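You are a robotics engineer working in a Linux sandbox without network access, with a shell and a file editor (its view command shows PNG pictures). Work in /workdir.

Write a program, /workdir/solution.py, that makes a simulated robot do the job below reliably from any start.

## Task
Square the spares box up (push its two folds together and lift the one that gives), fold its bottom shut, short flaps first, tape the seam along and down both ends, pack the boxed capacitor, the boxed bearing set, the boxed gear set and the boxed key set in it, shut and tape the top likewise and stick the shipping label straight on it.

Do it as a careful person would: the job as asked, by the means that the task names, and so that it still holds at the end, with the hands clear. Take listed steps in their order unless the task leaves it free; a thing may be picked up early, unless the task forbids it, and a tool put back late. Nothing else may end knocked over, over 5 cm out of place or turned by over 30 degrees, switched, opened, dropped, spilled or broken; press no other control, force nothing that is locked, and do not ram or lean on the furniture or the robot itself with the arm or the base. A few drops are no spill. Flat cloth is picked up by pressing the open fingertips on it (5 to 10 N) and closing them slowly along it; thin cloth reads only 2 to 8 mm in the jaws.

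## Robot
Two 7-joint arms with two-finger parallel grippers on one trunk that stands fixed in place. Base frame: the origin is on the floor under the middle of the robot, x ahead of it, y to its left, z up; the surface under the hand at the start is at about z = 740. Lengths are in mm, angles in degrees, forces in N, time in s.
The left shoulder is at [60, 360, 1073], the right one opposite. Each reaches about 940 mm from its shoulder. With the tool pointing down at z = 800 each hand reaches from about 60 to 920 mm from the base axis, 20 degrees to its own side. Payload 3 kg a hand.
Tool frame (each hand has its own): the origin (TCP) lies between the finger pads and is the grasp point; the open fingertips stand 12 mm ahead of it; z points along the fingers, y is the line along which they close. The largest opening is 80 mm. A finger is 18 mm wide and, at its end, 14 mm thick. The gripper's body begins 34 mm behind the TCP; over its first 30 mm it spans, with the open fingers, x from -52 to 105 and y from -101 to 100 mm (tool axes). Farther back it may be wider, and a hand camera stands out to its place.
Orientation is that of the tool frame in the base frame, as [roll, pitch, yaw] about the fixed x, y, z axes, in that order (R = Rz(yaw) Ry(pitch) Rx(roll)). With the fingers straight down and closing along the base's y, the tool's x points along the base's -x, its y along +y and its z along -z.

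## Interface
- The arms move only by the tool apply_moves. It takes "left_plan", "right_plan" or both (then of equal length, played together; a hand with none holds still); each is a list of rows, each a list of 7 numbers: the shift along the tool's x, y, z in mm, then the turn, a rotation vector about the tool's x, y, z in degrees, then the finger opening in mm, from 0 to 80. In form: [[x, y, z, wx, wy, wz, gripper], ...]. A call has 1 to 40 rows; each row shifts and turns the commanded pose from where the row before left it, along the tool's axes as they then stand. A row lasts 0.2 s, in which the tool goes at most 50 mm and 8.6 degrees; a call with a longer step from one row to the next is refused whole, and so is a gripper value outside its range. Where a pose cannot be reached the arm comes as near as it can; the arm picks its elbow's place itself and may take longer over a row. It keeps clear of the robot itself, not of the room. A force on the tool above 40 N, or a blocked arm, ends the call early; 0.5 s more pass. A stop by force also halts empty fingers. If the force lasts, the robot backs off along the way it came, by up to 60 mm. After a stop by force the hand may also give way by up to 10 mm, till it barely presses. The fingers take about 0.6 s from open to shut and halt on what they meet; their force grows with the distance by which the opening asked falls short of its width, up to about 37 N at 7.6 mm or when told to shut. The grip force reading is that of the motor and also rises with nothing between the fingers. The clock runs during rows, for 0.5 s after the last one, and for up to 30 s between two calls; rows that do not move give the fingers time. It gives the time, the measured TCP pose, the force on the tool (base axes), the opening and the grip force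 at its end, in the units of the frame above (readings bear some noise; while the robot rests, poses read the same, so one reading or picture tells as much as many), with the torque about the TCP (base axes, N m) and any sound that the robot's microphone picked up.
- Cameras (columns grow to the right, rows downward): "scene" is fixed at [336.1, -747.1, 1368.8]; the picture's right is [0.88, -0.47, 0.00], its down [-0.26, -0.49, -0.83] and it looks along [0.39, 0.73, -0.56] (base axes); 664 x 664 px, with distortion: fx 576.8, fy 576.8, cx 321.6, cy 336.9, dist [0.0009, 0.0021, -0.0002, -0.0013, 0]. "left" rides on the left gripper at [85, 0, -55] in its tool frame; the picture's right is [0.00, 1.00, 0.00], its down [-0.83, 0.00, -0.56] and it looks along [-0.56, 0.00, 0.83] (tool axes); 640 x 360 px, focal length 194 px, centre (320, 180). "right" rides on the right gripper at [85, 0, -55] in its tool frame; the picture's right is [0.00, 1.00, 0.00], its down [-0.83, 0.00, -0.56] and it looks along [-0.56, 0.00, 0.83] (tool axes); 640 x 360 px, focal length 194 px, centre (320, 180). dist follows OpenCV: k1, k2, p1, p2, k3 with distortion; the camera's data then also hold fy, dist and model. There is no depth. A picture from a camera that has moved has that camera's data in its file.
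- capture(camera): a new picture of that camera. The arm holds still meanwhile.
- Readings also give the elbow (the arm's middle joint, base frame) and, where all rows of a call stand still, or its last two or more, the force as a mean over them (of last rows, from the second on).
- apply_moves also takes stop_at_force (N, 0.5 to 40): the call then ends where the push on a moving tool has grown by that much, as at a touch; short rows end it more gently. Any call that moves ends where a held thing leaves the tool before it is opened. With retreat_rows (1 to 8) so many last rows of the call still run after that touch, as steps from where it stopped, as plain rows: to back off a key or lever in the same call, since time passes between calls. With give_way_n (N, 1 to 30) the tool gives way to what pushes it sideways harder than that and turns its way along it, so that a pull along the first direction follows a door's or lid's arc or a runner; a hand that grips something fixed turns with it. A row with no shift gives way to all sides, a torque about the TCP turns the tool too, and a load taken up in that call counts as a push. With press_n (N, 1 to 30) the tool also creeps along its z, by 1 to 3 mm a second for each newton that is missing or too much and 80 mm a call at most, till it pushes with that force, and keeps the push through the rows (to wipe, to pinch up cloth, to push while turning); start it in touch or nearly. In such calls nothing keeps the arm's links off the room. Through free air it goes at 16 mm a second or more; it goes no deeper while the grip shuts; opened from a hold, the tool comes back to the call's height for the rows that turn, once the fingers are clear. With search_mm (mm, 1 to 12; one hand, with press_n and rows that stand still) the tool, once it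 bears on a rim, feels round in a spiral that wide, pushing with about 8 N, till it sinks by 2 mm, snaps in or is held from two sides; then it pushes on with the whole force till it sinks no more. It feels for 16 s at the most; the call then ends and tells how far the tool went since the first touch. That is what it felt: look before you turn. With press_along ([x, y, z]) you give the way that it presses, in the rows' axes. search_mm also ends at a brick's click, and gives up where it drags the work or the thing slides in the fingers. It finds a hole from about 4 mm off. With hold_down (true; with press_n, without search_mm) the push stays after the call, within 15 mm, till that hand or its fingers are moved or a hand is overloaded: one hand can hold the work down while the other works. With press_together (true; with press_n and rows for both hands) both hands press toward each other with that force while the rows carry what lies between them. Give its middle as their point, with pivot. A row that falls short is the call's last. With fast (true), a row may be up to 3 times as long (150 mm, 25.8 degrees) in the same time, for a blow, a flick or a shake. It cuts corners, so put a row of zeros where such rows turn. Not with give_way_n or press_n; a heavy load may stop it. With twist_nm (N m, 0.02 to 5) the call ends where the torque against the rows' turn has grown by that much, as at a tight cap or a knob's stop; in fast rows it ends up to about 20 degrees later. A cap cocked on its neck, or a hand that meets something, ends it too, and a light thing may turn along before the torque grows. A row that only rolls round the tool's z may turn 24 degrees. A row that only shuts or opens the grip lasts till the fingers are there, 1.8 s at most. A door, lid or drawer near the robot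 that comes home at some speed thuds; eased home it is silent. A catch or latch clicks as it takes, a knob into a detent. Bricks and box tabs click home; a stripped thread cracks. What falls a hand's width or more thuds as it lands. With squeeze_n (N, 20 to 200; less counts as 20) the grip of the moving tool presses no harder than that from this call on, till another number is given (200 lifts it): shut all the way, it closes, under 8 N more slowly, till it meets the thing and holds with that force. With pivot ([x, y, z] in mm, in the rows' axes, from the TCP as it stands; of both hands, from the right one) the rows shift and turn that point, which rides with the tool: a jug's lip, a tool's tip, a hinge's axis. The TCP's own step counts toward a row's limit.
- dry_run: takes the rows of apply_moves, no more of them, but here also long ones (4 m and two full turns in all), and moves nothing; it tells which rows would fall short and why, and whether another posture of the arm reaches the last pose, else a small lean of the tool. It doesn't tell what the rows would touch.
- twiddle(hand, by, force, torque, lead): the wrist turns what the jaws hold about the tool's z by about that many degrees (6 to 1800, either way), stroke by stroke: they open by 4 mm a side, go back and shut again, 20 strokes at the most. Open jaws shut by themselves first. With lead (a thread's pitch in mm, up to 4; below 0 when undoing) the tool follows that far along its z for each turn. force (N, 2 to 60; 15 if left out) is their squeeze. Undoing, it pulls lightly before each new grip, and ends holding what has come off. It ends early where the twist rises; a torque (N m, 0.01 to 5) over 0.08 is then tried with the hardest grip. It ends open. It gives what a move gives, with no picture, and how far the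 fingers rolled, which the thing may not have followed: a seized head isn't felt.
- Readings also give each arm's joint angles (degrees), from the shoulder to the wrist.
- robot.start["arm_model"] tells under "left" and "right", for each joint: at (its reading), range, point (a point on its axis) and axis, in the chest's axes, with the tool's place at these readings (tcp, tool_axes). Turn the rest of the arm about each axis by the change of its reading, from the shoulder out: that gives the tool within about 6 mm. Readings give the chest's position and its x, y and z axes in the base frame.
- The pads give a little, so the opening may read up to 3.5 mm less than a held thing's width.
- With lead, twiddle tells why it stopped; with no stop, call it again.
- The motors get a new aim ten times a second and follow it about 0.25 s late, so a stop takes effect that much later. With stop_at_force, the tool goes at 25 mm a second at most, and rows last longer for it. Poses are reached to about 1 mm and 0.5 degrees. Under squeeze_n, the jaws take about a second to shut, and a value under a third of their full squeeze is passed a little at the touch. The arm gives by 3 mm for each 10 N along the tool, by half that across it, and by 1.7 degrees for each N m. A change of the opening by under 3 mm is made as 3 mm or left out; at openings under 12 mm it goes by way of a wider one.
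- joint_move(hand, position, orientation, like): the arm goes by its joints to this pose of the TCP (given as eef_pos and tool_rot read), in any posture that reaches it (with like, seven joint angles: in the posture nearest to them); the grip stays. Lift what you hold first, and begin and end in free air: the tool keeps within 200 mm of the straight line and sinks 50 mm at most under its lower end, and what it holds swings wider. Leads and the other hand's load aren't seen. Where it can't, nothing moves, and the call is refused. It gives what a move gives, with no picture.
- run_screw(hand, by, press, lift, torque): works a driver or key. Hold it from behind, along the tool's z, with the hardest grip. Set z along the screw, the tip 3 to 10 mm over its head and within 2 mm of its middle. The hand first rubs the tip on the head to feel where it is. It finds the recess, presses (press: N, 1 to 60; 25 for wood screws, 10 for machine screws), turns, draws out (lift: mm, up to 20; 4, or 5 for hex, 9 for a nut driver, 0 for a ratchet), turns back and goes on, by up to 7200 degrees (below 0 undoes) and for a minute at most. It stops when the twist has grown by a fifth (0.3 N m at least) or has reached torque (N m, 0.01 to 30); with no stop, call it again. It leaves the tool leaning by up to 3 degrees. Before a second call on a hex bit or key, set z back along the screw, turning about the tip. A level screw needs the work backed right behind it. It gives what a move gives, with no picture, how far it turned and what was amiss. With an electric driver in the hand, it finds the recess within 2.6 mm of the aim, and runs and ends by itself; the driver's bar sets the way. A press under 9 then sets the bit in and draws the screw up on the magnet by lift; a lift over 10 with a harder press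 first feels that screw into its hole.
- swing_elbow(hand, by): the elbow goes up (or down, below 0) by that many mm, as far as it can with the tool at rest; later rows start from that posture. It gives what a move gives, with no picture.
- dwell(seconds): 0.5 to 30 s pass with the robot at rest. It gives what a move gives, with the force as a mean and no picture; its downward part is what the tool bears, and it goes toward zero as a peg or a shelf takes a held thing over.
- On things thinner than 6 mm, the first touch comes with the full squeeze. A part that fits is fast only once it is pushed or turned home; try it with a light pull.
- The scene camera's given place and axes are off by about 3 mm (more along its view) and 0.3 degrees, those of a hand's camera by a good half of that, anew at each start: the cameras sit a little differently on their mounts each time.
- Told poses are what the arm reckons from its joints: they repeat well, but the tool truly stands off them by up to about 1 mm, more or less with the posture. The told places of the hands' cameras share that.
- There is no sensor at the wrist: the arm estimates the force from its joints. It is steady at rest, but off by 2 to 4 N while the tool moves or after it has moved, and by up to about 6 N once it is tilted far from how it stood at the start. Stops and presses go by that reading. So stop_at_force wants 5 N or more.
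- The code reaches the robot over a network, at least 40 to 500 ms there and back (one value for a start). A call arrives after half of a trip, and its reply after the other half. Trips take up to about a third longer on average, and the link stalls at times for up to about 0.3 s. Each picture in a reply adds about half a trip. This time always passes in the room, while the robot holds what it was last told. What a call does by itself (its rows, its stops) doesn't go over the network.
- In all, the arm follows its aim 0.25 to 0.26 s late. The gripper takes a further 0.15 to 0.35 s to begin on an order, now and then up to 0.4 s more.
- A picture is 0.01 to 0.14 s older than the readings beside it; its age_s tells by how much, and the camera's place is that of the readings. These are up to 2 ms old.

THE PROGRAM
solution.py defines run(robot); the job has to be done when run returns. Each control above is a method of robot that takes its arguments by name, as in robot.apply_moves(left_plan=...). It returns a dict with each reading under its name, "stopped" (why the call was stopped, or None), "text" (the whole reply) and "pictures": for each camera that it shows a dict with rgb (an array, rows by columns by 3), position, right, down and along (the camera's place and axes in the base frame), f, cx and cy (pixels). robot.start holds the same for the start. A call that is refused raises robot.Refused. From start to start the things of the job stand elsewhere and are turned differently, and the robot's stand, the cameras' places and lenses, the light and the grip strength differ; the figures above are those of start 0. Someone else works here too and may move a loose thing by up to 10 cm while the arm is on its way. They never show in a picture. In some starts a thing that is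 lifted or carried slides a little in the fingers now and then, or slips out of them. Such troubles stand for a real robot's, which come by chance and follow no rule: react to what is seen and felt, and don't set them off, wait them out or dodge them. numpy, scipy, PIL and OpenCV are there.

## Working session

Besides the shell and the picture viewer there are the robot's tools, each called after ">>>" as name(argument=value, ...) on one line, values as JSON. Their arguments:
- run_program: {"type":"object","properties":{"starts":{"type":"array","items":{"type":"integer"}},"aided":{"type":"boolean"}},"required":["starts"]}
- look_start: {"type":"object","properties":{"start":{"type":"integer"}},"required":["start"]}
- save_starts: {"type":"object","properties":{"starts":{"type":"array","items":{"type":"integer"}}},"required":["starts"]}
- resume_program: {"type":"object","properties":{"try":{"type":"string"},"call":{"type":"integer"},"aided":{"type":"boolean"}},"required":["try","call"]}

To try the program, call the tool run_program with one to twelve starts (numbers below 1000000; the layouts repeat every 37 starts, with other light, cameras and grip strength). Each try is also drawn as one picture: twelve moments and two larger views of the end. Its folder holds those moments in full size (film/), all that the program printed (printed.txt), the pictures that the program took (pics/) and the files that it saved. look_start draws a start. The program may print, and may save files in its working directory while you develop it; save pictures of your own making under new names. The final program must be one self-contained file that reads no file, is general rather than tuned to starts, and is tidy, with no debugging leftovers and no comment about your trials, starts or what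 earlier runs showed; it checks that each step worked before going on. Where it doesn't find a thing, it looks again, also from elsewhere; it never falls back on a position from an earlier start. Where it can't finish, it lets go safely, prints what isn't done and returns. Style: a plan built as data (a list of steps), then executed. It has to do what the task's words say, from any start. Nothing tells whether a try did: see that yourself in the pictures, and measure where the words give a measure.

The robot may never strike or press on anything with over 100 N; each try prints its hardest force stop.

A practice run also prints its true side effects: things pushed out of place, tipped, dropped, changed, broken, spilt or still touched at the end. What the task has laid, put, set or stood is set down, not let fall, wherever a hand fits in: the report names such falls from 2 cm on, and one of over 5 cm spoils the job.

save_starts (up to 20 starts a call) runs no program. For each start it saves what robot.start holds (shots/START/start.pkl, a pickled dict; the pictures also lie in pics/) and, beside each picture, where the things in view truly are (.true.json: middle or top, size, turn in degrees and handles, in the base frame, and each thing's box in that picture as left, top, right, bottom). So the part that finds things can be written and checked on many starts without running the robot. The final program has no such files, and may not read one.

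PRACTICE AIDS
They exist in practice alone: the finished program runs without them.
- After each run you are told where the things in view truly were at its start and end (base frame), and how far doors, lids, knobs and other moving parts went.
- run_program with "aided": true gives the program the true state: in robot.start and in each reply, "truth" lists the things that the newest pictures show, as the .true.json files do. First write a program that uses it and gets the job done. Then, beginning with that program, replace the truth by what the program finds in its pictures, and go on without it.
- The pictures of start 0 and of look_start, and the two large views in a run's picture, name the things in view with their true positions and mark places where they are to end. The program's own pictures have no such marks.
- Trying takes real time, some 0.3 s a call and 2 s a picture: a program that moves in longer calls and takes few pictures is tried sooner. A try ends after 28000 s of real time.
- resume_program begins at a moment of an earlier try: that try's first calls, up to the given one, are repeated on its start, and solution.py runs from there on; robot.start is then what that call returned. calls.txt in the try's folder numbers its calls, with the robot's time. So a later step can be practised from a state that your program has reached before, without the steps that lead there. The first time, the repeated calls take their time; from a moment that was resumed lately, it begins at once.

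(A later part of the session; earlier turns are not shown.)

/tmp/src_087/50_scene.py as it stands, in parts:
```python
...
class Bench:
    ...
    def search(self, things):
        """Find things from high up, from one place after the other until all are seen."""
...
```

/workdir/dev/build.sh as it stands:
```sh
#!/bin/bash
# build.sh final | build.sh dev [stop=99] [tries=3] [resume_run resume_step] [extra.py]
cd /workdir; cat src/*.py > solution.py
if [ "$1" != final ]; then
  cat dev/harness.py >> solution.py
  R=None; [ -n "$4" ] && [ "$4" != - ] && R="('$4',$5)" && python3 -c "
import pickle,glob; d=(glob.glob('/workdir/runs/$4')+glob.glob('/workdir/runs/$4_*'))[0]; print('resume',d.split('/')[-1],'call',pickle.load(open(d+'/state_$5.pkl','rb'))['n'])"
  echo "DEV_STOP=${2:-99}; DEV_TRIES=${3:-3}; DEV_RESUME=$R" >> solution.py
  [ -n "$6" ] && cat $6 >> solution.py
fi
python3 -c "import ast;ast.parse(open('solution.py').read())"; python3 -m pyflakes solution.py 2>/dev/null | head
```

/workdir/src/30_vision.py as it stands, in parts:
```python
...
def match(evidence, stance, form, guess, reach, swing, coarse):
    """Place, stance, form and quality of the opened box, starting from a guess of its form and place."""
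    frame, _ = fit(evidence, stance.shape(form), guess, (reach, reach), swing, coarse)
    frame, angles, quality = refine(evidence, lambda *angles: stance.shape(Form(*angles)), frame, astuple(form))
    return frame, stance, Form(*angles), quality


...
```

View /workdir/v/a.png

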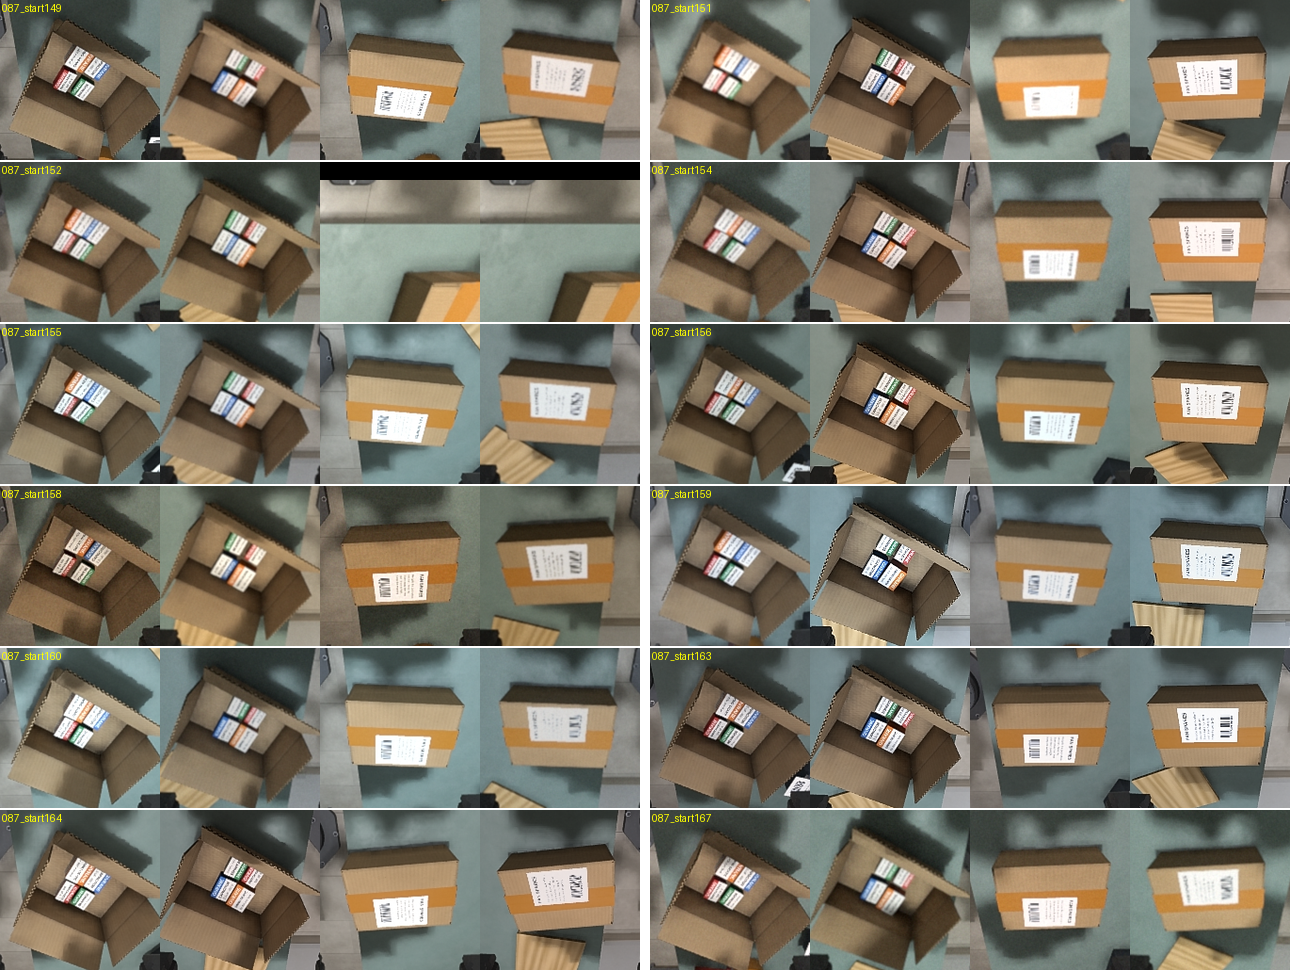

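```bash
cd /workdir; cat > /tmp/mg.py <<'E'
import glob,re,collections
G=collections.defaultdict(list)
for d in sorted(sum([glob.glob(f'/workdir/runs/{r}_*') for r in ('080','082','084')],[])):
    step=None; ctx=None; qs=[]; n=None
    def flush():
        if not qs: return
        name=d.split('/')[-1].replace('start','')+f'@{n}'
        R=[q for k,q in qs if k]; F=[q for k,q in qs if not k]
        if 'views_from' in ctx and step==0:
            for t,q in zip(('flat','tray','gun','label'),F): G['search '+t].append((q,name))
        elif 'views_of' in ctx and R and step!=1: G[f'box step {step:02d}'].append((max(R),name))
        elif 'views_of' in ctx and step==1: G['flat/open'].append((F[0] if len(F)==1 else max(R),name))
        elif re.search(r'<see:',ctx) and step in(8,21): G['gun close'].append((F[0],name))
    for l in open(d+'/log.txt'):
        m=re.match(r'\s+fit (refined )?.* q(-?[\d.]+)',l)
        if m: qs.append((bool(m[1]),float(m[2]))); continue
        if l.startswith(' '): continue
        flush(); qs=[]
        if l.startswith('=='): step=int(l.split()[1])
        else:
            m=re.match(r'(\d+) t\S+ \S+ (\S+)',l)
            if m: n,ctx=m[1],m[2]
    flush()
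for k in sorted(G):
    v=sorted(G[k]); print(k,len(v),'median %.2f'%v[len(v)//2][0],' '.join(f'{q:.2f}:{n}' for q,n in v[:3]))
E
python3 /tmp/mg.py
```

```text
box step 02 35 median 0.81 0.71:082_79@38 0.72:080_41@39 0.73:080_93@39
box step 03 36 median 0.81 0.68:082_79@58 0.70:080_41@49 0.70:082_79@48
box step 04 36 median 0.78 0.67:080_41@59 0.69:082_79@66 0.70:080_93@61
box step 05 39 median 0.84 0.65:080_41@69 0.70:080_55@65 0.74:080_93@73
box step 06 38 median 0.85 0.61:080_41@79 0.68:080_55@75 0.73:080_93@83
box step 07 33 median 0.82 0.66:080_55@86 0.69:080_41@90 0.71:082_79@108
box step 08 51 median 0.82 0.70:080_55@413 0.70:080_55@478 0.71:080_41@165
box step 10 39 median 0.86 0.70:080_41@184 0.70:080_41@208 0.72:080_41@196
box step 11 31 median 0.84 0.77:082_91@198 0.79:080_93@189 0.80:080_101@252
box step 12 64 median 0.85 0.76:080_93@212 0.77:082_91@223 0.80:080_60@230
box step 13 63 median 0.85 0.76:082_91@237 0.77:080_93@233 0.78:080_101@298
box step 14 70 median 0.84 0.76:082_91@294 0.78:080_93@256 0.78:082_79@265
box step 15 66 median 0.84 0.77:080_93@278 0.77:082_91@317 0.79:084_125@272
box step 16 31 median 0.79 0.73:080_93@288 0.75:084_129@325 0.76:080_108@313
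box step 17 31 median 0.84 0.77:084_129@336 0.78:080_93@298 0.80:082_91@338
box step 18 35 median 0.82 0.72:080_93@308 0.76:080_46@354 0.77:082_79@352
box step 19 29 median 0.83 0.72:080_93@318 0.77:084_129@356 0.78:082_79@362
box step 20 29 median 0.86 0.75:082_79@373 0.76:084_129@367 0.78:084_145@341
box step 21 50 median 0.86 0.61:084_132@427 0.61:084_132@450 0.62:082_77@437
box step 24 56 median 0.92 0.80:084_124@496 0.82:080_93@447 0.82:084_113@489
flat/open 126 median 0.83 0.19:080_50@38 0.22:080_50@62 0.32:080_50@29
gun close 70 median 0.94 0.88:082_75@372 0.89:082_79@379 0.90:082_75@424
search flat 36 median 0.88 0.80:084_145@3 0.81:080_108@3 0.85:082_79@3
search gun 36 median 0.98 0.93:082_75@3 0.96:080_46@5 0.96:082_79@3
search label 36 median 0.97 0.79:080_50@3 0.84:084_125@3 0.87:084_144@3
search tray 36 median 0.89 0.79:080_93@3 0.80:084_120@3 0.81:082_105@3
```

```bash
cd /workdir; dev/build.sh final; rm -rf /tmp/src_088; cp -r src /tmp/src_088; md5sum solution.py; diff runs/087_start152/solution.py solution.py
```

```text
207c22c5d60f2f7bfaa1a31b3398dc05  solution.py
344c344,345
<         self.chroma = (chroma(rgb) - grey).astype(np.float32)
---
>         overexposed = ramp(rgb.min(axis=2, keepdims=True), 230, 252)
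>         self.chroma = (chroma(rgb) - grey * (1 - overexposed)).astype(np.float32)
```

>>> run_program(starts=[152])

```text
start 152: the program ran to its end; ended at 1264 s after 572 calls; force stops 0; side effects: none; picture: runs/088_start152/film.png
truly, at the start (base frame, mm): spares box middle [537.0, 22.0, 742.0], turned -87.0 degrees; boxed capacitor middle [654.0, 286.0, 767.0], turned 37.0 degrees; spares box inside top [492.0, 19.0, 818.0], turned -87.0 degrees; boxed bearing set middle [736.0, 347.0, 766.0], turned 42.0 degrees; boxed gear set middle [589.0, 368.0, 769.0], turned 32.0 degrees; boxed key set middle [665.0, 437.0, 765.0], turned 48.0 degrees; shipping label middle [817.0, -300.0, 815.0], turned -72.0 degrees; spares box back top flap middle [633.0, -123.0, 751.0], turned to 0.0 degrees (shut 90.0, open 0.0); spares box right top flap middle [631.0, -159.0, 744.0], turned to -0.0 degrees (shut 90.0, open 0.0); spares box back wall middle [545.0, -128.0, 751.0], turned to 178.0 degrees (shut 90.0, open 0.0); spares box right wall middle [547.0, -163.0, 744.0], turned to 2.0 degrees (shut 90.0, open 0.0); label feeder middle [842.0, -292.0, 777.0], turned -72.0 degrees; picking board middle [658.0, 360.0, 746.0], turned 40.0 degrees; spares box front top flap middle [626.0, 26.0, 742.0], turned to 0.0 degrees (shut 90.0, open 0.0); spares box back bottom flap middle [456.0, -133.0, 751.0], turned to 0.0 degrees (shut 90.0, open 0.0); spares box right bottom flap middle [462.0, -168.0, 744.0], turned to -0.0 degrees (shut 90.0, open 0.0)
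truly, at the end (base frame, mm): spares box middle [586.0, -28.0, 792.0], turned 176.0 degrees; shipping label middle [590.0, 20.0, 845.0], turned -93.0 degrees; spares box front top flap middle [588.0, 10.0, 843.0], turned to 90.3 degrees (shut 90.0, open 0.0); spares box back top flap middle [590.0, 87.0, 843.0], turned to 90.2 degrees (shut 90.0, open 0.0); spares box right top flap middle [515.0, 54.0, 839.0], turned to 90.0 degrees (shut 90.0, open 0.0); spares box left top flap middle [662.0, 44.0, 839.0], turned to 90.0 degrees (shut 90.0, open 0.0); spares box back wall middle [592.0, 125.0, 792.0], turned to 91.1 degrees (shut 90.0, open 0.0); spares box right wall middle [477.0, 56.0, 792.0], turned to 88.9 degrees (shut 90.0, open 0.0); spares box left wall middle [701.0, 42.0, 792.0], turned to 88.9 degrees (shut 90.0, open 0.0); picking board middle [658.0, 360.0, 746.0], turned 40.0 degrees
truly, parts that move: spares box back top flap turns from 90 (shut) to 0 (open) degrees: 0 at the start, -61.1 to 90.3 on the way, 90.2 at the end; spares box right top flap turns from 90 (shut) to 0 (open) degrees: -0 at the start, -1.2 to 114.8 on the way, 90 at the end; spares box back wall turns from 90 (shut) to 0 (open) degrees: 178 at the start, 46.6 to 178 on the way, 91.1 at the end; spares box right wall turns from 90 (shut) to 0 (open) degrees: 2 at the start, 2 to 133.4 on the way, 88.9 at the end; spares box front top flap turns from 90 (shut) to 0 (open) degrees: 0 at the start, -60.5 to 90.3 on the way, 90.3 at the end; spares box back bottom flap turns from 90 (shut) to 0 (open) degrees: 0 at the start, -8.3 to 90.3 on the way, 90 at the end; spares box right bottom flap turns from 90 (shut) to 0 (open) degrees: -0 at the start, -1.3 to 115 on the way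, 89.7 at the end; spares box left bottom flap turns from 90 (shut) to 0 (open) degrees: 0 at the start, -3 to 114.6 on the way, 89.7 at the end
tape the bottom: the roller does not bear on the box
pack the key set: the hand missed the key set
tape the top: the right hand stopped (stopped in row 9 (right hand): the held thing left the tool; the commanded pose is now the measured one)
The box is packed, taped and labelled.
```

>>> run_program(starts=[168,170,171,172,173,174,175,176,177,178,180,183])

```text
start 168: the program ran to its end; ended at 1060 s after 453 calls; force stops 0; side effects: none; picture: runs/089_start168/film.png
truly, at the start (base frame, mm): spares box middle [625.0, -120.0, 742.0], turned -90.0 degrees; boxed capacitor middle [772.0, 370.0, 767.0], turned 178.0 degrees; spares box inside top [580.0, -120.0, 818.0], turned -90.0 degrees; boxed bearing set middle [670.0, 373.0, 766.0], turned -176.0 degrees; boxed gear set middle [772.0, 265.0, 769.0], turned 173.0 degrees; boxed key set middle [670.0, 258.0, 765.0], turned -170.0 degrees; shipping label middle [849.0, -345.0, 815.0], turned -90.0 degrees; spares box back bottom flap middle [536.0, -270.0, 751.0], turned to 0.0 degrees (shut 90.0, open 0.0); spares box right bottom flap middle [540.0, -305.0, 744.0], turned to -0.0 degrees (shut 90.0, open 0.0); spares box back wall middle [625.0, -270.0, 751.0], turned to 178.0 degrees (shut 90.0, open 0.0); spares box right wall middle [625.0, -305.0, 744.0], turned to 2.0 degrees (shut 90.0, open 0.0); picking board middle [723.0, 314.0, 746.0], turned -179.0 degrees; spares box front bottom flap middle [536.0, -120.0, 742.0], turned to 0.0 degrees (shut 90.0, open 0.0); spares box back top flap middle [714.0, -270.0, 751.0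], turned to 0.0 degrees (shut 90.0, open 0.0); spares box right top flap middle [710.0, -305.0, 744.0], turned to -0.0 degrees (shut 90.0, open 0.0); spares box left bottom flap middle [540.0, -85.0, 748.0], turned to 0.0 degrees (shut 90.0, open 0.0)
truly, at the end (base frame, mm): spares box middle [597.0, -36.0, 792.0], turned -179.0 degrees; shipping label middle [598.0, 6.0, 845.0], turned -89.0 degrees; spares box back top flap middle [594.0, 80.0, 843.0], turned to 90.3 degrees (shut 90.0, open 0.0); spares box front top flap middle [596.0, 3.0, 843.0], turned to 90.3 degrees (shut 90.0, open 0.0); spares box right top flap middle [521.0, 39.0, 839.0], turned to 90.0 degrees (shut 90.0, open 0.0); spares box left top flap middle [668.0, 43.0, 839.0], turned to 90.0 degrees (shut 90.0, open 0.0); spares box back wall middle [593.0, 118.0, 792.0], turned to 90.0 degrees (shut 90.0, open 0.0); spares box right wall middle [483.0, 38.0, 792.0], turned to 90.0 degrees (shut 90.0, open 0.0); spares box left wall middle [706.0, 44.0, 792.0], turned to 90.0 degrees (shut 90.0, open 0.0); picking board middle [723.0, 314.0, 746.0], turned -179.0 degrees
truly, parts that move: spares box back bottom flap turns from 90 (shut) to 0 (open) degrees: 0 at the start, -9.3 to 90.3 on the way, 90 at the end; spares box right bottom flap turns from 90 (shut) to 0 (open) degrees: -0 at the start, -2.1 to 114.5 on the way, 89.7 at the end; spares box back wall turns from 90 (shut) to 0 (open) degrees: 178 at the start, 45 to 178 on the way, 90 at the end; spares box right wall turns from 90 (shut) to 0 (open) degrees: 2 at the start, 2 to 135 on the way, 90 at the end; spares box front bottom flap turns from 90 (shut) to 0 (open) degrees: 0 at the start, -0.5 to 90.3 on the way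, 90 at the end; spares box back top flap turns from 90 (shut) to 0 (open) degrees: 0 at the start, -60.6 to 90.3 on the way, 90.3 at the end; spares box right top flap turns from 90 (shut) to 0 (open) degrees: -0 at the start, -0.4 to 115.1 on the way, 90 at the end; spares box left bottom flap turns from 90 (shut) to 0 (open) degrees: 0 at the start, -1.1 to 115 on the way, 89.7 at the end
The box is packed, taped and labelled.

start 170: the program ran to its end; ended at 992 s after 450 calls; force stops 0; side effects: none; picture: runs/089_start170/film.png
truly, at the start (base frame, mm): spares box middle [649.0, -137.0, 742.0], turned -106.0 degrees; boxed capacitor middle [719.0, 281.0, 767.0], turned 178.0 degrees; spares box inside top [606.0, -125.0, 818.0], turned -106.0 degrees; boxed bearing set middle [617.0, 284.0, 766.0], turned -177.0 degrees; boxed gear set middle [719.0, 176.0, 769.0], turned 173.0 degrees; boxed key set middle [617.0, 169.0, 765.0], turned -170.0 degrees; shipping label middle [849.0, -395.0, 815.0], turned -90.0 degrees; picking board middle [670.0, 225.0, 746.0], turned -179.0 degrees; spares box back wall middle [608.0, -281.0, 751.0], turned to 178.0 degrees (shut 90.0, open 0.0); spares box back top flap middle [694.0, -306.0, 751.0], turned to 0.0 degrees (shut 90.0, open 0.0); spares box right wall middle [598.0, -315.0, 744.0], turned to 2.0 degrees (shut 90.0, open 0.0); spares box back bottom flap middle [523.0, -257.0, 751.0], turned to 0.0 degrees (shut 90.0, open 0.0); spares box right top flap middle [680.0, -338.0, 744.0], turned to -0.0 degrees (shut 90.0, open 0.0); spares box right bottom flap middle [517.0, -292.0, 744.0], turned to -0.0 degrees (shut 90.0, open 0.0); spares box front top flap middle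 [735.0, -161.0, 742.0], turned to 0.0 degrees (shut 90.0, open 0.0); spares box left wall middle [659.0, -103.0, 748.0], turned to 2.0 degrees (shut 90.0, open 0.0)
truly, at the end (base frame, mm): spares box middle [596.0, -113.0, 792.0], turned -178.0 degrees; shipping label middle [592.0, -68.0, 845.0], turned -88.0 degrees; spares box back top flap middle [591.0, 3.0, 843.0], turned to 90.1 degrees (shut 90.0, open 0.0); spares box front top flap middle [594.0, -75.0, 843.0], turned to 90.1 degrees (shut 90.0, open 0.0); spares box right top flap middle [519.0, -38.0, 839.0], turned to 89.8 degrees (shut 90.0, open 0.0); spares box left top flap middle [666.0, -33.0, 839.0], turned to 89.8 degrees (shut 90.0, open 0.0); spares box back wall middle [590.0, 41.0, 792.0], turned to 90.2 degrees (shut 90.0, open 0.0); spares box right wall middle [481.0, -40.0, 792.0], turned to 89.8 degrees (shut 90.0, open 0.0); spares box left wall middle [705.0, -32.0, 792.0], turned to 89.8 degrees (shut 90.0, open 0.0); picking board middle [670.0, 225.0, 746.0], turned -179.0 degrees
truly, parts that move: spares box back wall turns from 90 (shut) to 0 (open) degrees: 178 at the start, 45.6 to 178 on the way, 90.2 at the end; spares box back top flap turns from 90 (shut) to 0 (open) degrees: 0 at the start, -61.3 to 90.1 on the way, 90.1 at the end; spares box right wall turns from 90 (shut) to 0 (open) degrees: 2 at the start, 2 to 134.4 on the way, 89.8 at the end; spares box back bottom flap turns from 90 (shut) to 0 (open) degrees: 0 at the start, -9.8 to 90.1 on the way, 90 at the end; spares box right top flap turns from 90 (shut) to 0 (open) degrees: -0 at the start, -0.4 to 114.6 on the way, 89.8 at the end; spares box right bottom flap turns from 90 (shut) to 0 (open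) degrees: -0 at the start, -1.7 to 114.6 on the way, 89.7 at the end; spares box front top flap turns from 90 (shut) to 0 (open) degrees: 0 at the start, -60.9 to 90.3 on the way, 90.1 at the end; spares box left wall turns from 90 (shut) to 0 (open) degrees: 2 at the start, 2 to 134.4 on the way, 89.8 at the end
The box is packed, taped and labelled.

start 171: the program ran to its end; ended at 1281 s after 501 calls; force stops 0; side effects: none; picture: runs/089_start171/film.png
truly, at the start (base frame, mm): spares box middle [517.0, -184.0, 742.0], turned 24.0 degrees; boxed capacitor middle [578.0, 221.0, 767.0], turned 147.0 degrees; spares box inside top [535.0, -225.0, 818.0], turned 24.0 degrees; boxed bearing set middle [492.0, 276.0, 766.0], turned 153.0 degrees; boxed gear set middle [524.0, 131.0, 769.0], turned 143.0 degrees; boxed key set middle [433.0, 177.0, 765.0], turned 159.0 degrees; shipping label middle [760.0, -425.0, 815.0], turned -79.0 degrees; spares box left bottom flap middle [519.0, -276.0, 748.0], turned to 0.0 degrees (shut 90.0, open 0.0); picking board middle [507.0, 198.0, 746.0], turned 150.0 degrees; spares box front bottom flap middle [553.0, -266.0, 742.0], turned to 0.0 degrees (shut 90.0, open 0.0); spares box back top flap middle [619.0, -43.0, 751.0], turned to 0.0 degrees (shut 90.0, open 0.0); spares box left wall middle [485.0, -198.0, 748.0], turned to 2.0 degrees (shut 90.0, open 0.0); red tape gun middle [533.0, -564.0, 769.0], turned -6.0 degrees; spares box front top flap middle [481.0, -103.0, 742.0], turned to 0.0 degrees (shut 90.0, open 0.0); spares box left top flap middle [451.0, -121.0, 748.0], turned to 0.0 degrees (shut 90.0, open 0.0); spares box back bottom flap middle [690.0, -206.0, 751.0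], turned to 0.0 degrees (shut 90.0, open 0.0)
truly, at the end (base frame, mm): spares box middle [587.0, -177.0, 792.0], turned 168.0 degrees; shipping label middle [594.0, -131.0, 845.0], turned -102.0 degrees; spares box front top flap middle [595.0, -139.0, 843.0], turned to 90.2 degrees (shut 90.0, open 0.0); spares box back top flap middle [610.0, -63.0, 843.0], turned to 90.1 degrees (shut 90.0, open 0.0); spares box right top flap middle [530.0, -86.0, 839.0], turned to 89.9 degrees (shut 90.0, open 0.0); spares box left top flap middle [674.0, -116.0, 839.0], turned to 89.9 degrees (shut 90.0, open 0.0); spares box back wall middle [618.0, -26.0, 792.0], turned to 90.3 degrees (shut 90.0, open 0.0); spares box right wall middle [493.0, -78.0, 792.0], turned to 89.7 degrees (shut 90.0, open 0.0); spares box left wall middle [712.0, -124.0, 792.0], turned to 89.7 degrees (shut 90.0, open 0.0); spares box front bottom flap middle [595.0, -139.0, 742.0], turned to 90.0 degrees (shut 90.0, open 0.0); picking board middle [507.0, 198.0, 746.0], turned 150.0 degrees; label feeder middle [785.0, -420.0, 777.0], turned -79.0 degrees
truly, parts that move: spares box left bottom flap turns from 90 (shut) to 0 (open) degrees: 0 at the start, -3.1 to 114.5 on the way, 89.7 at the end; spares box front bottom flap turns from 90 (shut) to 0 (open) degrees: 0 at the start, -0.6 to 90.3 on the way, 90 at the end; spares box back top flap turns from 90 (shut) to 0 (open) degrees: 0 at the start, -61.1 to 90.2 on the way, 90.1 at the end; spares box left wall turns from 90 (shut) to 0 (open) degrees: 2 at the start, 2 to 134.3 on the way, 89.7 at the end; spares box front top flap turns from 90 (shut) to 0 (open) degrees: 0 at the start, -61 to 90.3 on the way, 90.2 at the end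; spares box left top flap turns from 90 (shut) to 0 (open) degrees: 0 at the start, 0 to 116 on the way, 89.9 at the end; spares box back bottom flap turns from 90 (shut) to 0 (open) degrees: 0 at the start, -9.5 to 90.3 on the way, 90 at the end; spares box back wall turns from 90 (shut) to 0 (open) degrees: 178 at the start, 45.7 to 178 on the way, 90.3 at the end
push the box open: the left and the right hand stopped (out of reach)
The box is packed, taped and labelled.

start 172: the program ran to its end; ended at 1094 s after 460 calls; force stops 0; side effects: none; picture: runs/089_start172/film.png
truly, at the start (base frame, mm): spares box middle [572.0, 68.0, 742.0], turned -82.0 degrees; boxed capacitor middle [773.0, 292.0, 767.0], turned 84.0 degrees; spares box inside top [528.0, 62.0, 818.0], turned -82.0 degrees; boxed bearing set middle [784.0, 393.0, 766.0], turned 89.0 degrees; boxed gear set middle [668.0, 300.0, 769.0], turned 79.0 degrees; boxed key set middle [669.0, 402.0, 765.0], turned 95.0 degrees; shipping label middle [842.0, -171.0, 815.0], turned -109.0 degrees; spares box back bottom flap middle [505.0, -92.0, 751.0], turned to 0.0 degrees (shut 90.0, open 0.0); spares box front bottom flap middle [484.0, 56.0, 742.0], turned to 0.0 degrees (shut 90.0, open 0.0); spares box right bottom flap middle [513.0, -126.0, 744.0], turned to -0.0 degrees (shut 90.0, open 0.0); spares box left bottom flap middle [483.0, 92.0, 748.0], turned to 0.0 degrees (shut 90.0, open 0.0); spares box back wall middle [593.0, -80.0, 751.0], turned to 178.0 degrees (shut 90.0, open 0.0); spares box right wall middle [598.0, -115.0, 744.0], turned to 2.0 degrees (shut 90.0, open 0.0); spares box left wall middle [568.0, 103.0, 748.0], turned to 2.0 degrees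 (shut 90.0, open 0.0); spares box back top flap middle [681.0, -68.0, 751.0], turned to 0.0 degrees (shut 90.0, open 0.0); picking board middle [721.0, 345.0, 746.0], turned 86.0 degrees
truly, at the end (base frame, mm): spares box middle [576.0, 49.0, 792.0], turned 177.0 degrees; shipping label middle [576.0, 93.0, 845.0], turned -94.0 degrees; spares box front top flap middle [578.0, 88.0, 843.0], turned to 90.2 degrees (shut 90.0, open 0.0); spares box back top flap middle [579.0, 165.0, 843.0], turned to 90.2 degrees (shut 90.0, open 0.0); spares box right top flap middle [505.0, 132.0, 839.0], turned to 89.9 degrees (shut 90.0, open 0.0); spares box left top flap middle [652.0, 121.0, 839.0], turned to 89.9 degrees (shut 90.0, open 0.0); spares box back wall middle [581.0, 203.0, 792.0], turned to 91.5 degrees (shut 90.0, open 0.0); spares box right wall middle [467.0, 133.0, 792.0], turned to 88.5 degrees (shut 90.0, open 0.0); spares box left wall middle [690.0, 120.0, 792.0], turned to 88.5 degrees (shut 90.0, open 0.0); picking board middle [721.0, 345.0, 746.0], turned 86.0 degrees
truly, parts that move: spares box back bottom flap turns from 90 (shut) to 0 (open) degrees: 0 at the start, -9.2 to 90.3 on the way, 90 at the end; spares box front bottom flap turns from 90 (shut) to 0 (open) degrees: 0 at the start, -0.7 to 90.3 on the way, 90 at the end; spares box right bottom flap turns from 90 (shut) to 0 (open) degrees: -0 at the start, -0.1 to 114.7 on the way, 89.7 at the end; spares box left bottom flap turns from 90 (shut) to 0 (open) degrees: 0 at the start, -3 to 114.5 on the way, 89.7 at the end; spares box back wall turns from 90 (shut) to 0 (open) degrees: 178 at the start, 45.5 to 178 on the way, 91.5 at the end; spares box right wall turns from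 90 (shut) to 0 (open) degrees: 2 at the start, 2 to 134.5 on the way, 88.5 at the end; spares box left wall turns from 90 (shut) to 0 (open) degrees: 2 at the start, 2 to 134.5 on the way, 88.5 at the end; spares box back top flap turns from 90 (shut) to 0 (open) degrees: 0 at the start, -61.1 to 90.3 on the way, 90.2 at the end
pack the key set: the hand missed the key set
The box is packed, taped and labelled.

start 173: the program ran to its end; ended at 1392 s after 579 calls; force stops 2, the hardest at 40 N; side effects: none; picture: runs/089_start173/film.png
truly, at the start (base frame, mm): spares box middle [620.0, -88.0, 742.0], turned -39.0 degrees; boxed capacitor middle [678.0, 333.0, 767.0], turned 148.0 degrees; spares box inside top [592.0, -123.0, 818.0], turned -39.0 degrees; boxed bearing set middle [592.0, 387.0, 766.0], turned 153.0 degrees; boxed gear set middle [625.0, 242.0, 769.0], turned 143.0 degrees; boxed key set middle [534.0, 288.0, 765.0], turned 160.0 degrees; shipping label middle [854.0, -305.0, 815.0], turned -101.0 degrees; spares box left bottom flap middle [539.0, -132.0, 748.0], turned to 0.0 degrees (shut 90.0, open 0.0); spares box front bottom flap middle [564.0, -157.0, 742.0], turned to 0.0 degrees (shut 90.0, open 0.0); spares box left wall middle [593.0, -66.0, 748.0], turned to 2.0 degrees (shut 90.0, open 0.0); spares box back bottom flap middle [680.0, -252.0, 751.0], turned to 0.0 degrees (shut 90.0, open 0.0); spares box back wall middle [736.0, -183.0, 751.0], turned to 178.0 degrees (shut 90.0, open 0.0); spares box left top flap middle [646.0, 0.0, 748.0], turned to 0.0 degrees (shut 90.0, open 0.0); spares box front top flap middle [676.0, -20.0, 742.0], turned to 0.0 degrees (shut 90.0, open 0.0); picking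 board middle [608.0, 309.0, 746.0], turned 151.0 degrees; spares box back top flap middle [792.0, -114.0, 751.0], turned to 0.0 degrees (shut 90.0, open 0.0)
truly, at the end (base frame, mm): spares box middle [596.0, -72.0, 792.0], turned -179.0 degrees; shipping label middle [595.0, -27.0, 845.0], turned -89.0 degrees; spares box front top flap middle [595.0, -34.0, 843.0], turned to 90.2 degrees (shut 90.0, open 0.0); spares box back top flap middle [587.0, 43.0, 843.0], turned to 90.2 degrees (shut 90.0, open 0.0); spares box right top flap middle [517.0, 5.0, 839.0], turned to 89.9 degrees (shut 90.0, open 0.0); spares box left top flap middle [665.0, 5.0, 839.0], turned to 89.9 degrees (shut 90.0, open 0.0); spares box back wall middle [586.0, 82.0, 792.0], turned to 92.5 degrees (shut 90.0, open 0.0); spares box right wall middle [479.0, 2.0, 792.0], turned to 87.5 degrees (shut 90.0, open 0.0); spares box left wall middle [703.0, 7.0, 792.0], turned to 87.5 degrees (shut 90.0, open 0.0); picking board middle [608.0, 309.0, 746.0], turned 151.0 degrees
truly, parts that move: spares box left bottom flap turns from 90 (shut) to 0 (open) degrees: 0 at the start, -3.5 to 114.7 on the way, 89.7 at the end; spares box front bottom flap turns from 90 (shut) to 0 (open) degrees: 0 at the start, -0.2 to 90.3 on the way, 90 at the end; spares box left wall turns from 90 (shut) to 0 (open) degrees: 2 at the start, 2 to 133.6 on the way, 87.5 at the end; spares box back bottom flap turns from 90 (shut) to 0 (open) degrees: 0 at the start, -8.8 to 90.3 on the way, 90 at the end; spares box back wall turns from 90 (shut) to 0 (open) degrees: 178 at the start, 46.4 to 178 on the way, 92.5 at the end; spares box left top flap turns from 90 (shut) to 0 (open) degrees: 0 at the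 start, -1.1 to 118.8 on the way, 89.9 at the end; spares box front top flap turns from 90 (shut) to 0 (open) degrees: 0 at the start, -60.5 to 90.3 on the way, 90.2 at the end; spares box back top flap turns from 90 (shut) to 0 (open) degrees: 0 at the start, -60.9 to 90.3 on the way, 90.2 at the end
fold the first long bottom flap: the right hand stopped (stopped in row 29 (right hand): the force on the tool passed its limit at 40 N (the readings are from after the stop); the commanded pose is now the measured one)
pack the key set: the hand missed the key set
turn the box crosswise: a hand met a flap instead of taking it
fold the short top flaps: the left and the right hand stopped (stopped in row 17 (right hand): the force on the tool passed its limit at 40 N (the readings are from after the stop); the commanded pose is now the measured one)
tape the top: the roller does not bear on the box
The box is packed, taped and labelled.

start 174: the program ran to its end; ended at 1019 s after 477 calls; force stops 0; side effects: none; picture: runs/089_start174/film.png
truly, at the start (base frame, mm): spares box middle [578.0, -44.0, 742.0], turned -94.0 degrees; boxed capacitor middle [738.0, 187.0, 767.0], turned 27.0 degrees; spares box inside top [534.0, -40.0, 818.0], turned -94.0 degrees; boxed bearing set middle [829.0, 233.0, 766.0], turned 32.0 degrees; boxed gear set middle [687.0, 279.0, 769.0], turned 22.0 degrees; boxed key set middle [773.0, 334.0, 765.0], turned 39.0 degrees; shipping label middle [817.0, -278.0, 815.0], turned -100.0 degrees; spares box back top flap middle [656.0, -200.0, 751.0], turned to 0.0 degrees (shut 90.0, open 0.0); spares box back wall middle [567.0, -193.0, 751.0], turned to 178.0 degrees (shut 90.0, open 0.0); spares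 box back bottom flap middle [479.0, -187.0, 751.0], turned to 0.0 degrees (shut 90.0, open 0.0); spares box front top flap middle [667.0, -50.0, 742.0], turned to 0.0 degrees (shut 90.0, open 0.0); spares box left top flap middle [665.0, -15.0, 748.0], turned to 0.0 degrees (shut 90.0, open 0.0); spares box left wall middle [581.0, -9.0, 748.0], turned to 2.0 degrees (shut 90.0, open 0.0); label feeder middle [843.0, -282.0, 777.0], turned -100.0 degrees; spares box front bottom flap middle [490.0, -37.0, 742.0], turned to 0.0 degrees (shut 90.0, open 0.0); spares box left bottom flap middle [496.0, -2.0, 748.0], turned to 0.0 degrees (shut 90.0, open 0.0)
truly, at the end (base frame, mm): spares box middle [532.0, -61.0, 792.0], turned -176.0 degrees; shipping label middle [529.0, -14.0, 845.0], turned -86.0 degrees; spares box back top flap middle [524.0, 55.0, 843.0], turned to 90.2 degrees (shut 90.0, open 0.0); spares box front top flap middle [530.0, -22.0, 843.0], turned to 90.3 degrees (shut 90.0, open 0.0); spares box right top flap middle [453.0, 12.0, 839.0], turned to 90.0 degrees (shut 90.0, open 0.0); spares box left top flap middle [600.0, 21.0, 839.0], turned to 90.0 degrees (shut 90.0, open 0.0); spares box back wall middle [522.0, 93.0, 792.0], turned to 90.2 degrees (shut 90.0, open 0.0); spares box right wall middle [415.0, 9.0, 792.0], turned to 89.8 degrees (shut 90.0, open 0.0); spares box left wall middle [639.0, 23.0, 792.0], turned to 89.8 degrees (shut 90.0, open 0.0)
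truly, parts that move: spares box back top flap turns from 90 (shut) to 0 (open) degrees: 0 at the start, -61.1 to 90.3 on the way, 90.2 at the end; spares box back wall turns from 90 (shut) to 0 (open) degrees: 178 at the start, 46.1 to 178 on the way, 90.2 at the end; spares box back bottom flap turns from 90 (shut) to 0 (open) degrees: 0 at the start, -8.4 to 90.3 on the way, 90 at the end; spares box front top flap turns from 90 (shut) to 0 (open) degrees: 0 at the start, -61 to 90.3 on the way, 90.3 at the end; spares box left top flap turns from 90 (shut) to 0 (open) degrees: 0 at the start, 0 to 114.5 on the way, 90 at the end; spares box left wall turns from 90 (shut) to 0 (open) degrees: 2 at the start, 2 to 133.9 on the way, 89.8 at the end; spares box front bottom flap turns from 90 (shut) to 0 (open) degrees: 0 at the start, -0.2 to 90.3 on the way, 90 at the end; spares box left bottom flap turns from 90 (shut) to 0 (open) degrees: 0 at the start, -1.8 to 115 on the way, 89.7 at the end
tape the bottom: the right hand stopped (stopped in row 7 (right hand): the held thing left the tool; the commanded pose is now the measured one)
The box is packed, taped and labelled.

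start 175: the program ran to its end; ended at 1056 s after 437 calls; force stops 0; side effects: none; picture: runs/089_start175/film.png
truly, at the start (base frame, mm): spares box middle [625.0, -120.0, 742.0], turned -90.0 degrees; boxed capacitor middle [695.0, 265.0, 767.0], turned -65.0 degrees; spares box inside top [580.0, -120.0, 818.0], turned -90.0 degrees; boxed bearing set middle [738.0, 172.0, 766.0], turned -60.0 degrees; boxed gear set middle [789.0, 312.0, 769.0], turned -70.0 degrees; boxed key set middle [841.0, 224.0, 765.0], turned -54.0 degrees; shipping label middle [849.0, -345.0, 815.0], turned -90.0 degrees; spares box back wall middle [625.0, -270.0, 751.0], turned to 178.0 degrees (shut 90.0, open 0.0); spares box back top flap middle [714.0, -270.0, 751.0], turned to 0.0 degrees (shut 90.0, open 0.0); spares box right wall middle [625.0, -305.0, 744.0], turned to 2.0 degrees (shut 90.0, open 0.0); spares box right top flap middle [710.0, -305.0, 744.0], turned to -0.0 degrees (shut 90.0, open 0.0); spares box back bottom flap middle [536.0, -270.0, 751.0], turned to 0.0 degrees (shut 90.0, open 0.0); spares box right bottom flap middle [540.0, -305.0, 744.0], turned to -0.0 degrees (shut 90.0, open 0.0); spares box front top flap middle [714.0, -120.0, 742.0], turned to 0.0 degrees (shut 90.0, open 0.0); spares box left wall middle [625.0, -85.0, 748.0], turned to 2.0 degrees (shut 90.0, open 0.0); spares box left top flap middle [710.0, -85.0, 748.0], turned to 0.0 degrees (shut 90.0, open 0.0)
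truly, at the end (base frame, mm): spares box middle [611.0, -135.0, 792.0], turned -176.0 degrees; shipping label middle [606.0, -88.0, 845.0], turned -86.0 degrees; spares box front top flap middle [609.0, -97.0, 843.0], turned to 90.2 degrees (shut 90.0, open 0.0); spares box back top flap middle [602.0, -20.0, 843.0], turned to 90.2 degrees (shut 90.0, open 0.0); spares box right top flap middle [532.0, -63.0, 839.0], turned to 89.9 degrees (shut 90.0, open 0.0); spares box left top flap middle [679.0, -54.0, 839.0], turned to 89.9 degrees (shut 90.0, open 0.0); spares box back wall middle [599.0, 18.0, 792.0], turned to 90.8 degrees (shut 90.0, open 0.0); spares box right wall middle [494.0, -65.0, 792.0], turned to 89.2 degrees (shut 90.0, open 0.0); spares box left wall middle [717.0, -51.0, 792.0], turned to 89.2 degrees (shut 90.0, open 0.0); picking board middle [767.0, 246.0, 746.0], turned -62.0 degrees
truly, parts that move: spares box back wall turns from 90 (shut) to 0 (open) degrees: 178 at the start, 45.6 to 178 on the way, 90.8 at the end; spares box back top flap turns from 90 (shut) to 0 (open) degrees: 0 at the start, -61.6 to 90.3 on the way, 90.2 at the end; spares box right wall turns from 90 (shut) to 0 (open) degrees: 2 at the start, 2 to 134.4 on the way, 89.2 at the end; spares box right top flap turns from 90 (shut) to 0 (open) degrees: -0 at the start, -1.4 to 115.1 on the way, 89.9 at the end; spares box back bottom flap turns from 90 (shut) to 0 (open) degrees: 0 at the start, -9.6 to 90.3 on the way, 90 at the end; spares box right bottom flap turns from 90 (shut) to 0 (open) degrees: -0 at the start, -2.8 to 114.5 on the way, 89.7 at the end; spares box front top flap turns from 90 (shut) to 0 (open) degrees: 0 at the start, -61.6 to 90.3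 on the way, 90.2 at the end; spares box left wall turns from 90 (shut) to 0 (open) degrees: 2 at the start, 2 to 134.4 on the way, 89.2 at the end
The box is packed, taped and labelled.

start 176: the program ran to its end; ended at 1276 s after 583 calls; force stops 0; side effects: none; picture: runs/089_start176/film.png
truly, at the start (base frame, mm): spares box middle [691.0, -70.0, 742.0], turned -111.0 degrees; boxed capacitor middle [748.0, 340.0, 767.0], turned -94.0 degrees; spares box inside top [650.0, -53.0, 818.0], turned -111.0 degrees; boxed bearing set middle [741.0, 238.0, 766.0], turned -88.0 degrees; boxed gear set middle [853.0, 337.0, 769.0], turned -99.0 degrees; boxed key set middle [856.0, 234.0, 765.0], turned -82.0 degrees; shipping label middle [901.0, -241.0, 815.0], turned -69.0 degrees; spares box back wall middle [637.0, -209.0, 751.0], turned to 178.0 degrees (shut 90.0, open 0.0); spares box back bottom flap middle [554.0, -177.0, 751.0], turned to 0.0 degrees (shut 90.0, open 0.0); spares box back top flap middle [719.0, -241.0, 751.0], turned to 0.0 degrees (shut 90.0, open 0.0); spares box front bottom flap middle [608.0, -37.0, 742.0], turned to 0.0 degrees (shut 90.0, open 0.0); spares box left wall middle [704.0, -37.0, 748.0], turned to 2.0 degrees (shut 90.0, open 0.0); spares box front top flap middle [774.0, -102.0, 742.0], turned to 0.0 degrees (shut 90.0, open 0.0); spares box left bottom flap middle [625.0, -6.0, 748.0], turned to 0.0 degrees (shut 90.0, open 0.0); spares box left top flap middle [783.0, -68.0, 748.0], turned to 0.0 degrees (shut 90.0, open 0.0); red tape gun middle [774.0, -458.0, 769.0], turned 17.0 degrees
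truly, at the end (base frame, mm): spares box middle [612.0, -80.0, 792.0], turned -178.0 degrees; shipping label middle [610.0, -31.0, 845.0], turned -88.0 degrees; spares box front top flap middle [611.0, -41.0, 843.0], turned to 89.8 degrees (shut 90.0, open 0.0); spares box back top flap middle [608.0, 36.0, 843.0], turned to 90.0 degrees (shut 90.0, open 0.0); spares box right top flap middle [536.0, -5.0, 839.0], turned to 89.7 degrees (shut 90.0, open 0.0); spares box left top flap middle [683.0, 0.0, 839.0], turned to 89.7 degrees (shut 90.0, open 0.0); spares box back wall middle [607.0, 74.0, 792.0], turned to 90.2 degrees (shut 90.0, open 0.0); spares box right wall middle [498.0, -7.0, 792.0], turned to 89.8 degrees (shut 90.0, open 0.0); spares box left wall middle [721.0, 1.0, 792.0], turned to 89.8 degrees (shut 90.0, open 0.0)
truly, parts that move: spares box back wall turns from 90 (shut) to 0 (open) degrees: 178 at the start, 45 to 178 on the way, 90.2 at the end; spares box back bottom flap turns from 90 (shut) to 0 (open) degrees: 0 at the start, -7.6 to 90.1 on the way, 90 at the end; spares box back top flap turns from 90 (shut) to 0 (open) degrees: 0 at the start, -61 to 90.1 on the way, 90 at the end; spares box front bottom flap turns from 90 (shut) to 0 (open) degrees: 0 at the start, -0.7 to 90.3 on the way, 90 at the end; spares box left wall turns from 90 (shut) to 0 (open) degrees: 2 at the start, 2 to 135 on the way, 89.8 at the end; spares box front top flap turns from 90 (shut) to 0 (open) degrees: 0 at the start, -61.3 to 90.1 on the way, 89.8 at the end; spares box left bottom flap turns from 90 (shut) to 0 (open) degrees: 0 at the start, -1.8 to 115.5 on the way, 89.7 at the end; spares box left top flap turns from 90 (shut) to 0 (open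) degrees: 0 at the start, 0 to 114 on the way, 89.7 at the end
tape the bottom: the roller does not bear on the box
turn the box crosswise: the right hand does not hold its flap
tape the top: the roller does not bear on the box
The box is packed, taped and labelled.

start 177: the program ran to its end; ended at 216 s after 88 calls; force stops 0; side effects: none; picture: runs/089_start177/film.png
truly, at the start (base frame, mm): spares box middle [574.0, -10.0, 742.0], turned -98.0 degrees; boxed capacitor middle [738.0, 399.0, 767.0], turned -154.0 degrees; spares box inside top [530.0, -3.0, 818.0], turned -98.0 degrees; boxed bearing set middle [646.0, 355.0, 766.0], turned -149.0 degrees; boxed gear set middle [787.0, 306.0, 769.0], turned -159.0 degrees; boxed key set middle [700.0, 253.0, 765.0], turned -143.0 degrees; shipping label middle [859.0, -299.0, 815.0], turned -82.0 degrees; spares box back wall middle [553.0, -158.0, 751.0], turned to 178.0 degrees (shut 90.0, open 0.0); spares box back top flap middle [641.0, -171.0, 751.0], turned to 0.0 degrees (shut 90.0, open 0.0); spares box back bottom flap middle [465.0, -146.0, 751.0], turned to 0.0 degrees (shut 90.0, open 0.0); spares box front top flap middle [662.0, -22.0, 742.0], turned to 0.0 degrees (shut 90.0, open 0.0); spares box left wall middle [579.0, 25.0, 748.0], turned to 2.0 degrees (shut 90.0, open 0.0); spares box left top flap middle [663.0, 13.0, 748.0], turned to 0.0 degrees (shut 90.0, open 0.0); spares box front bottom flap middle [486.0, 3.0, 742.0], turned to 0.0 degrees (shut 90.0, open 0.0); spares box left bottom flap middle [494.0, 37.0, 748.0], turned to 0.0 degrees (shut 90.0, open 0.0); red tape gun middle [630.0, -432.0, 769.0], turned 14.0 degrees
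truly, at the end (base frame, mm): spares box middle [573.0, -135.0, 866.0], turned -15.0 degrees; boxed capacitor middle [738.0, 399.0, 767.0], turned -154.0 degrees; spares box inside top [593.0, -61.0, 911.0], turned -15.0 degrees; boxed bearing set middle [646.0, 355.0, 766.0], turned -149.0 degrees; boxed gear set middle [787.0, 306.0, 769.0], turned -159.0 degrees; boxed key set middle [700.0, 253.0, 765.0], turned -143.0 degrees; shipping label middle [859.0, -299.0, 815.0], turned -82.0 degrees; spares box front bottom flap middle [573.0, -135.0, 955.0], turned to 0.0 degrees (shut 90.0, open 0.0); spares box back bottom flap middle [613.0, 14.0, 955.0], turned to -0.3 degrees (shut 90.0, open 0.0); spares box left bottom flap middle [519.0, -41.0, 927.0], turned to 68.7 degrees (shut 90.0, open 0.0); spares box right bottom flap middle [667.0, -81.0, 927.0], turned to 68.3 degrees (shut 90.0, open 0.0); spares box back wall middle [613.0, 13.0, 866.0], turned to 90.1 degrees (shut 90.0, open 0.0); spares box left wall middle [485.0, -32.0, 866.0], turned to 89.9 degrees (shut 90.0, open 0.0); spares box front top flap middle [573.0, -135.0, 778.0], turned to -0.1 degrees (shut 90.0, open 0.0); spares box back top flap middle [613.0, 13.0, 778.0], turned to 1.2 degrees (shut 90.0, open 0.0); spares box left top flap middle [485.0, -32.0, 782.0], turned to 0.0 degrees (shut 90.0, open 0.0)
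truly, parts that move: spares box back wall turns from 90 (shut) to 0 (open) degrees: 178 at the start, 45.1 to 178 on the way, 90.1 at the end; spares box back top flap turns from 90 (shut) to 0 (open) degrees: 0 at the start, -0.1 to 1.2 on the way, 1.2 at the end; spares box back bottom flap turns from 90 (shut) to 0 (open) degrees: 0 at the start, -8.4 to 0.5 on the way, -0.3 at the end; spares box front top flap turns from 90 (shut) to 0 (open) degrees: 0 at the start, -0.1 to 0.1 on the way, -0.1 at the end; spares box left wall turns from 90 (shut) to 0 (open) degrees: 2 at the start, 2 to 134.9 on the way, 89.9 at the end; spares box left top flap turns from 90 (shut) to 0 (open) degrees: 0 at the start, 0 to 0 on the way, 0 at the end; spares box front bottom flap turns from 90 (shut) to 0 (open) degrees: 0 at the start, -0.6 to 0.5 on the way, 0 at the end; spares box left bottom flap turns from 90 (shut) to 0 (open) degrees: 0 at the start, -2.5 to 115 on the way, 68.7 at the end
Not done: turn the box lengthwise; fold the first long bottom flap; fold the second long bottom flap; tape the bottom; put the tape gun back; turn it over; open it wide; pack the capacitor; pack the bearing set; pack the gear set; pack the key set; turn the box crosswise; fold the short top flaps; turn the box lengthwise; fold the first long top flap; fold the second long top flap; tape the top; put the tape gun back; peel the label off; stick the label on

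start 178: the program ran to its end; ended at 1031 s after 451 calls; force stops 0; side effects: none; picture: runs/089_start178/film.png
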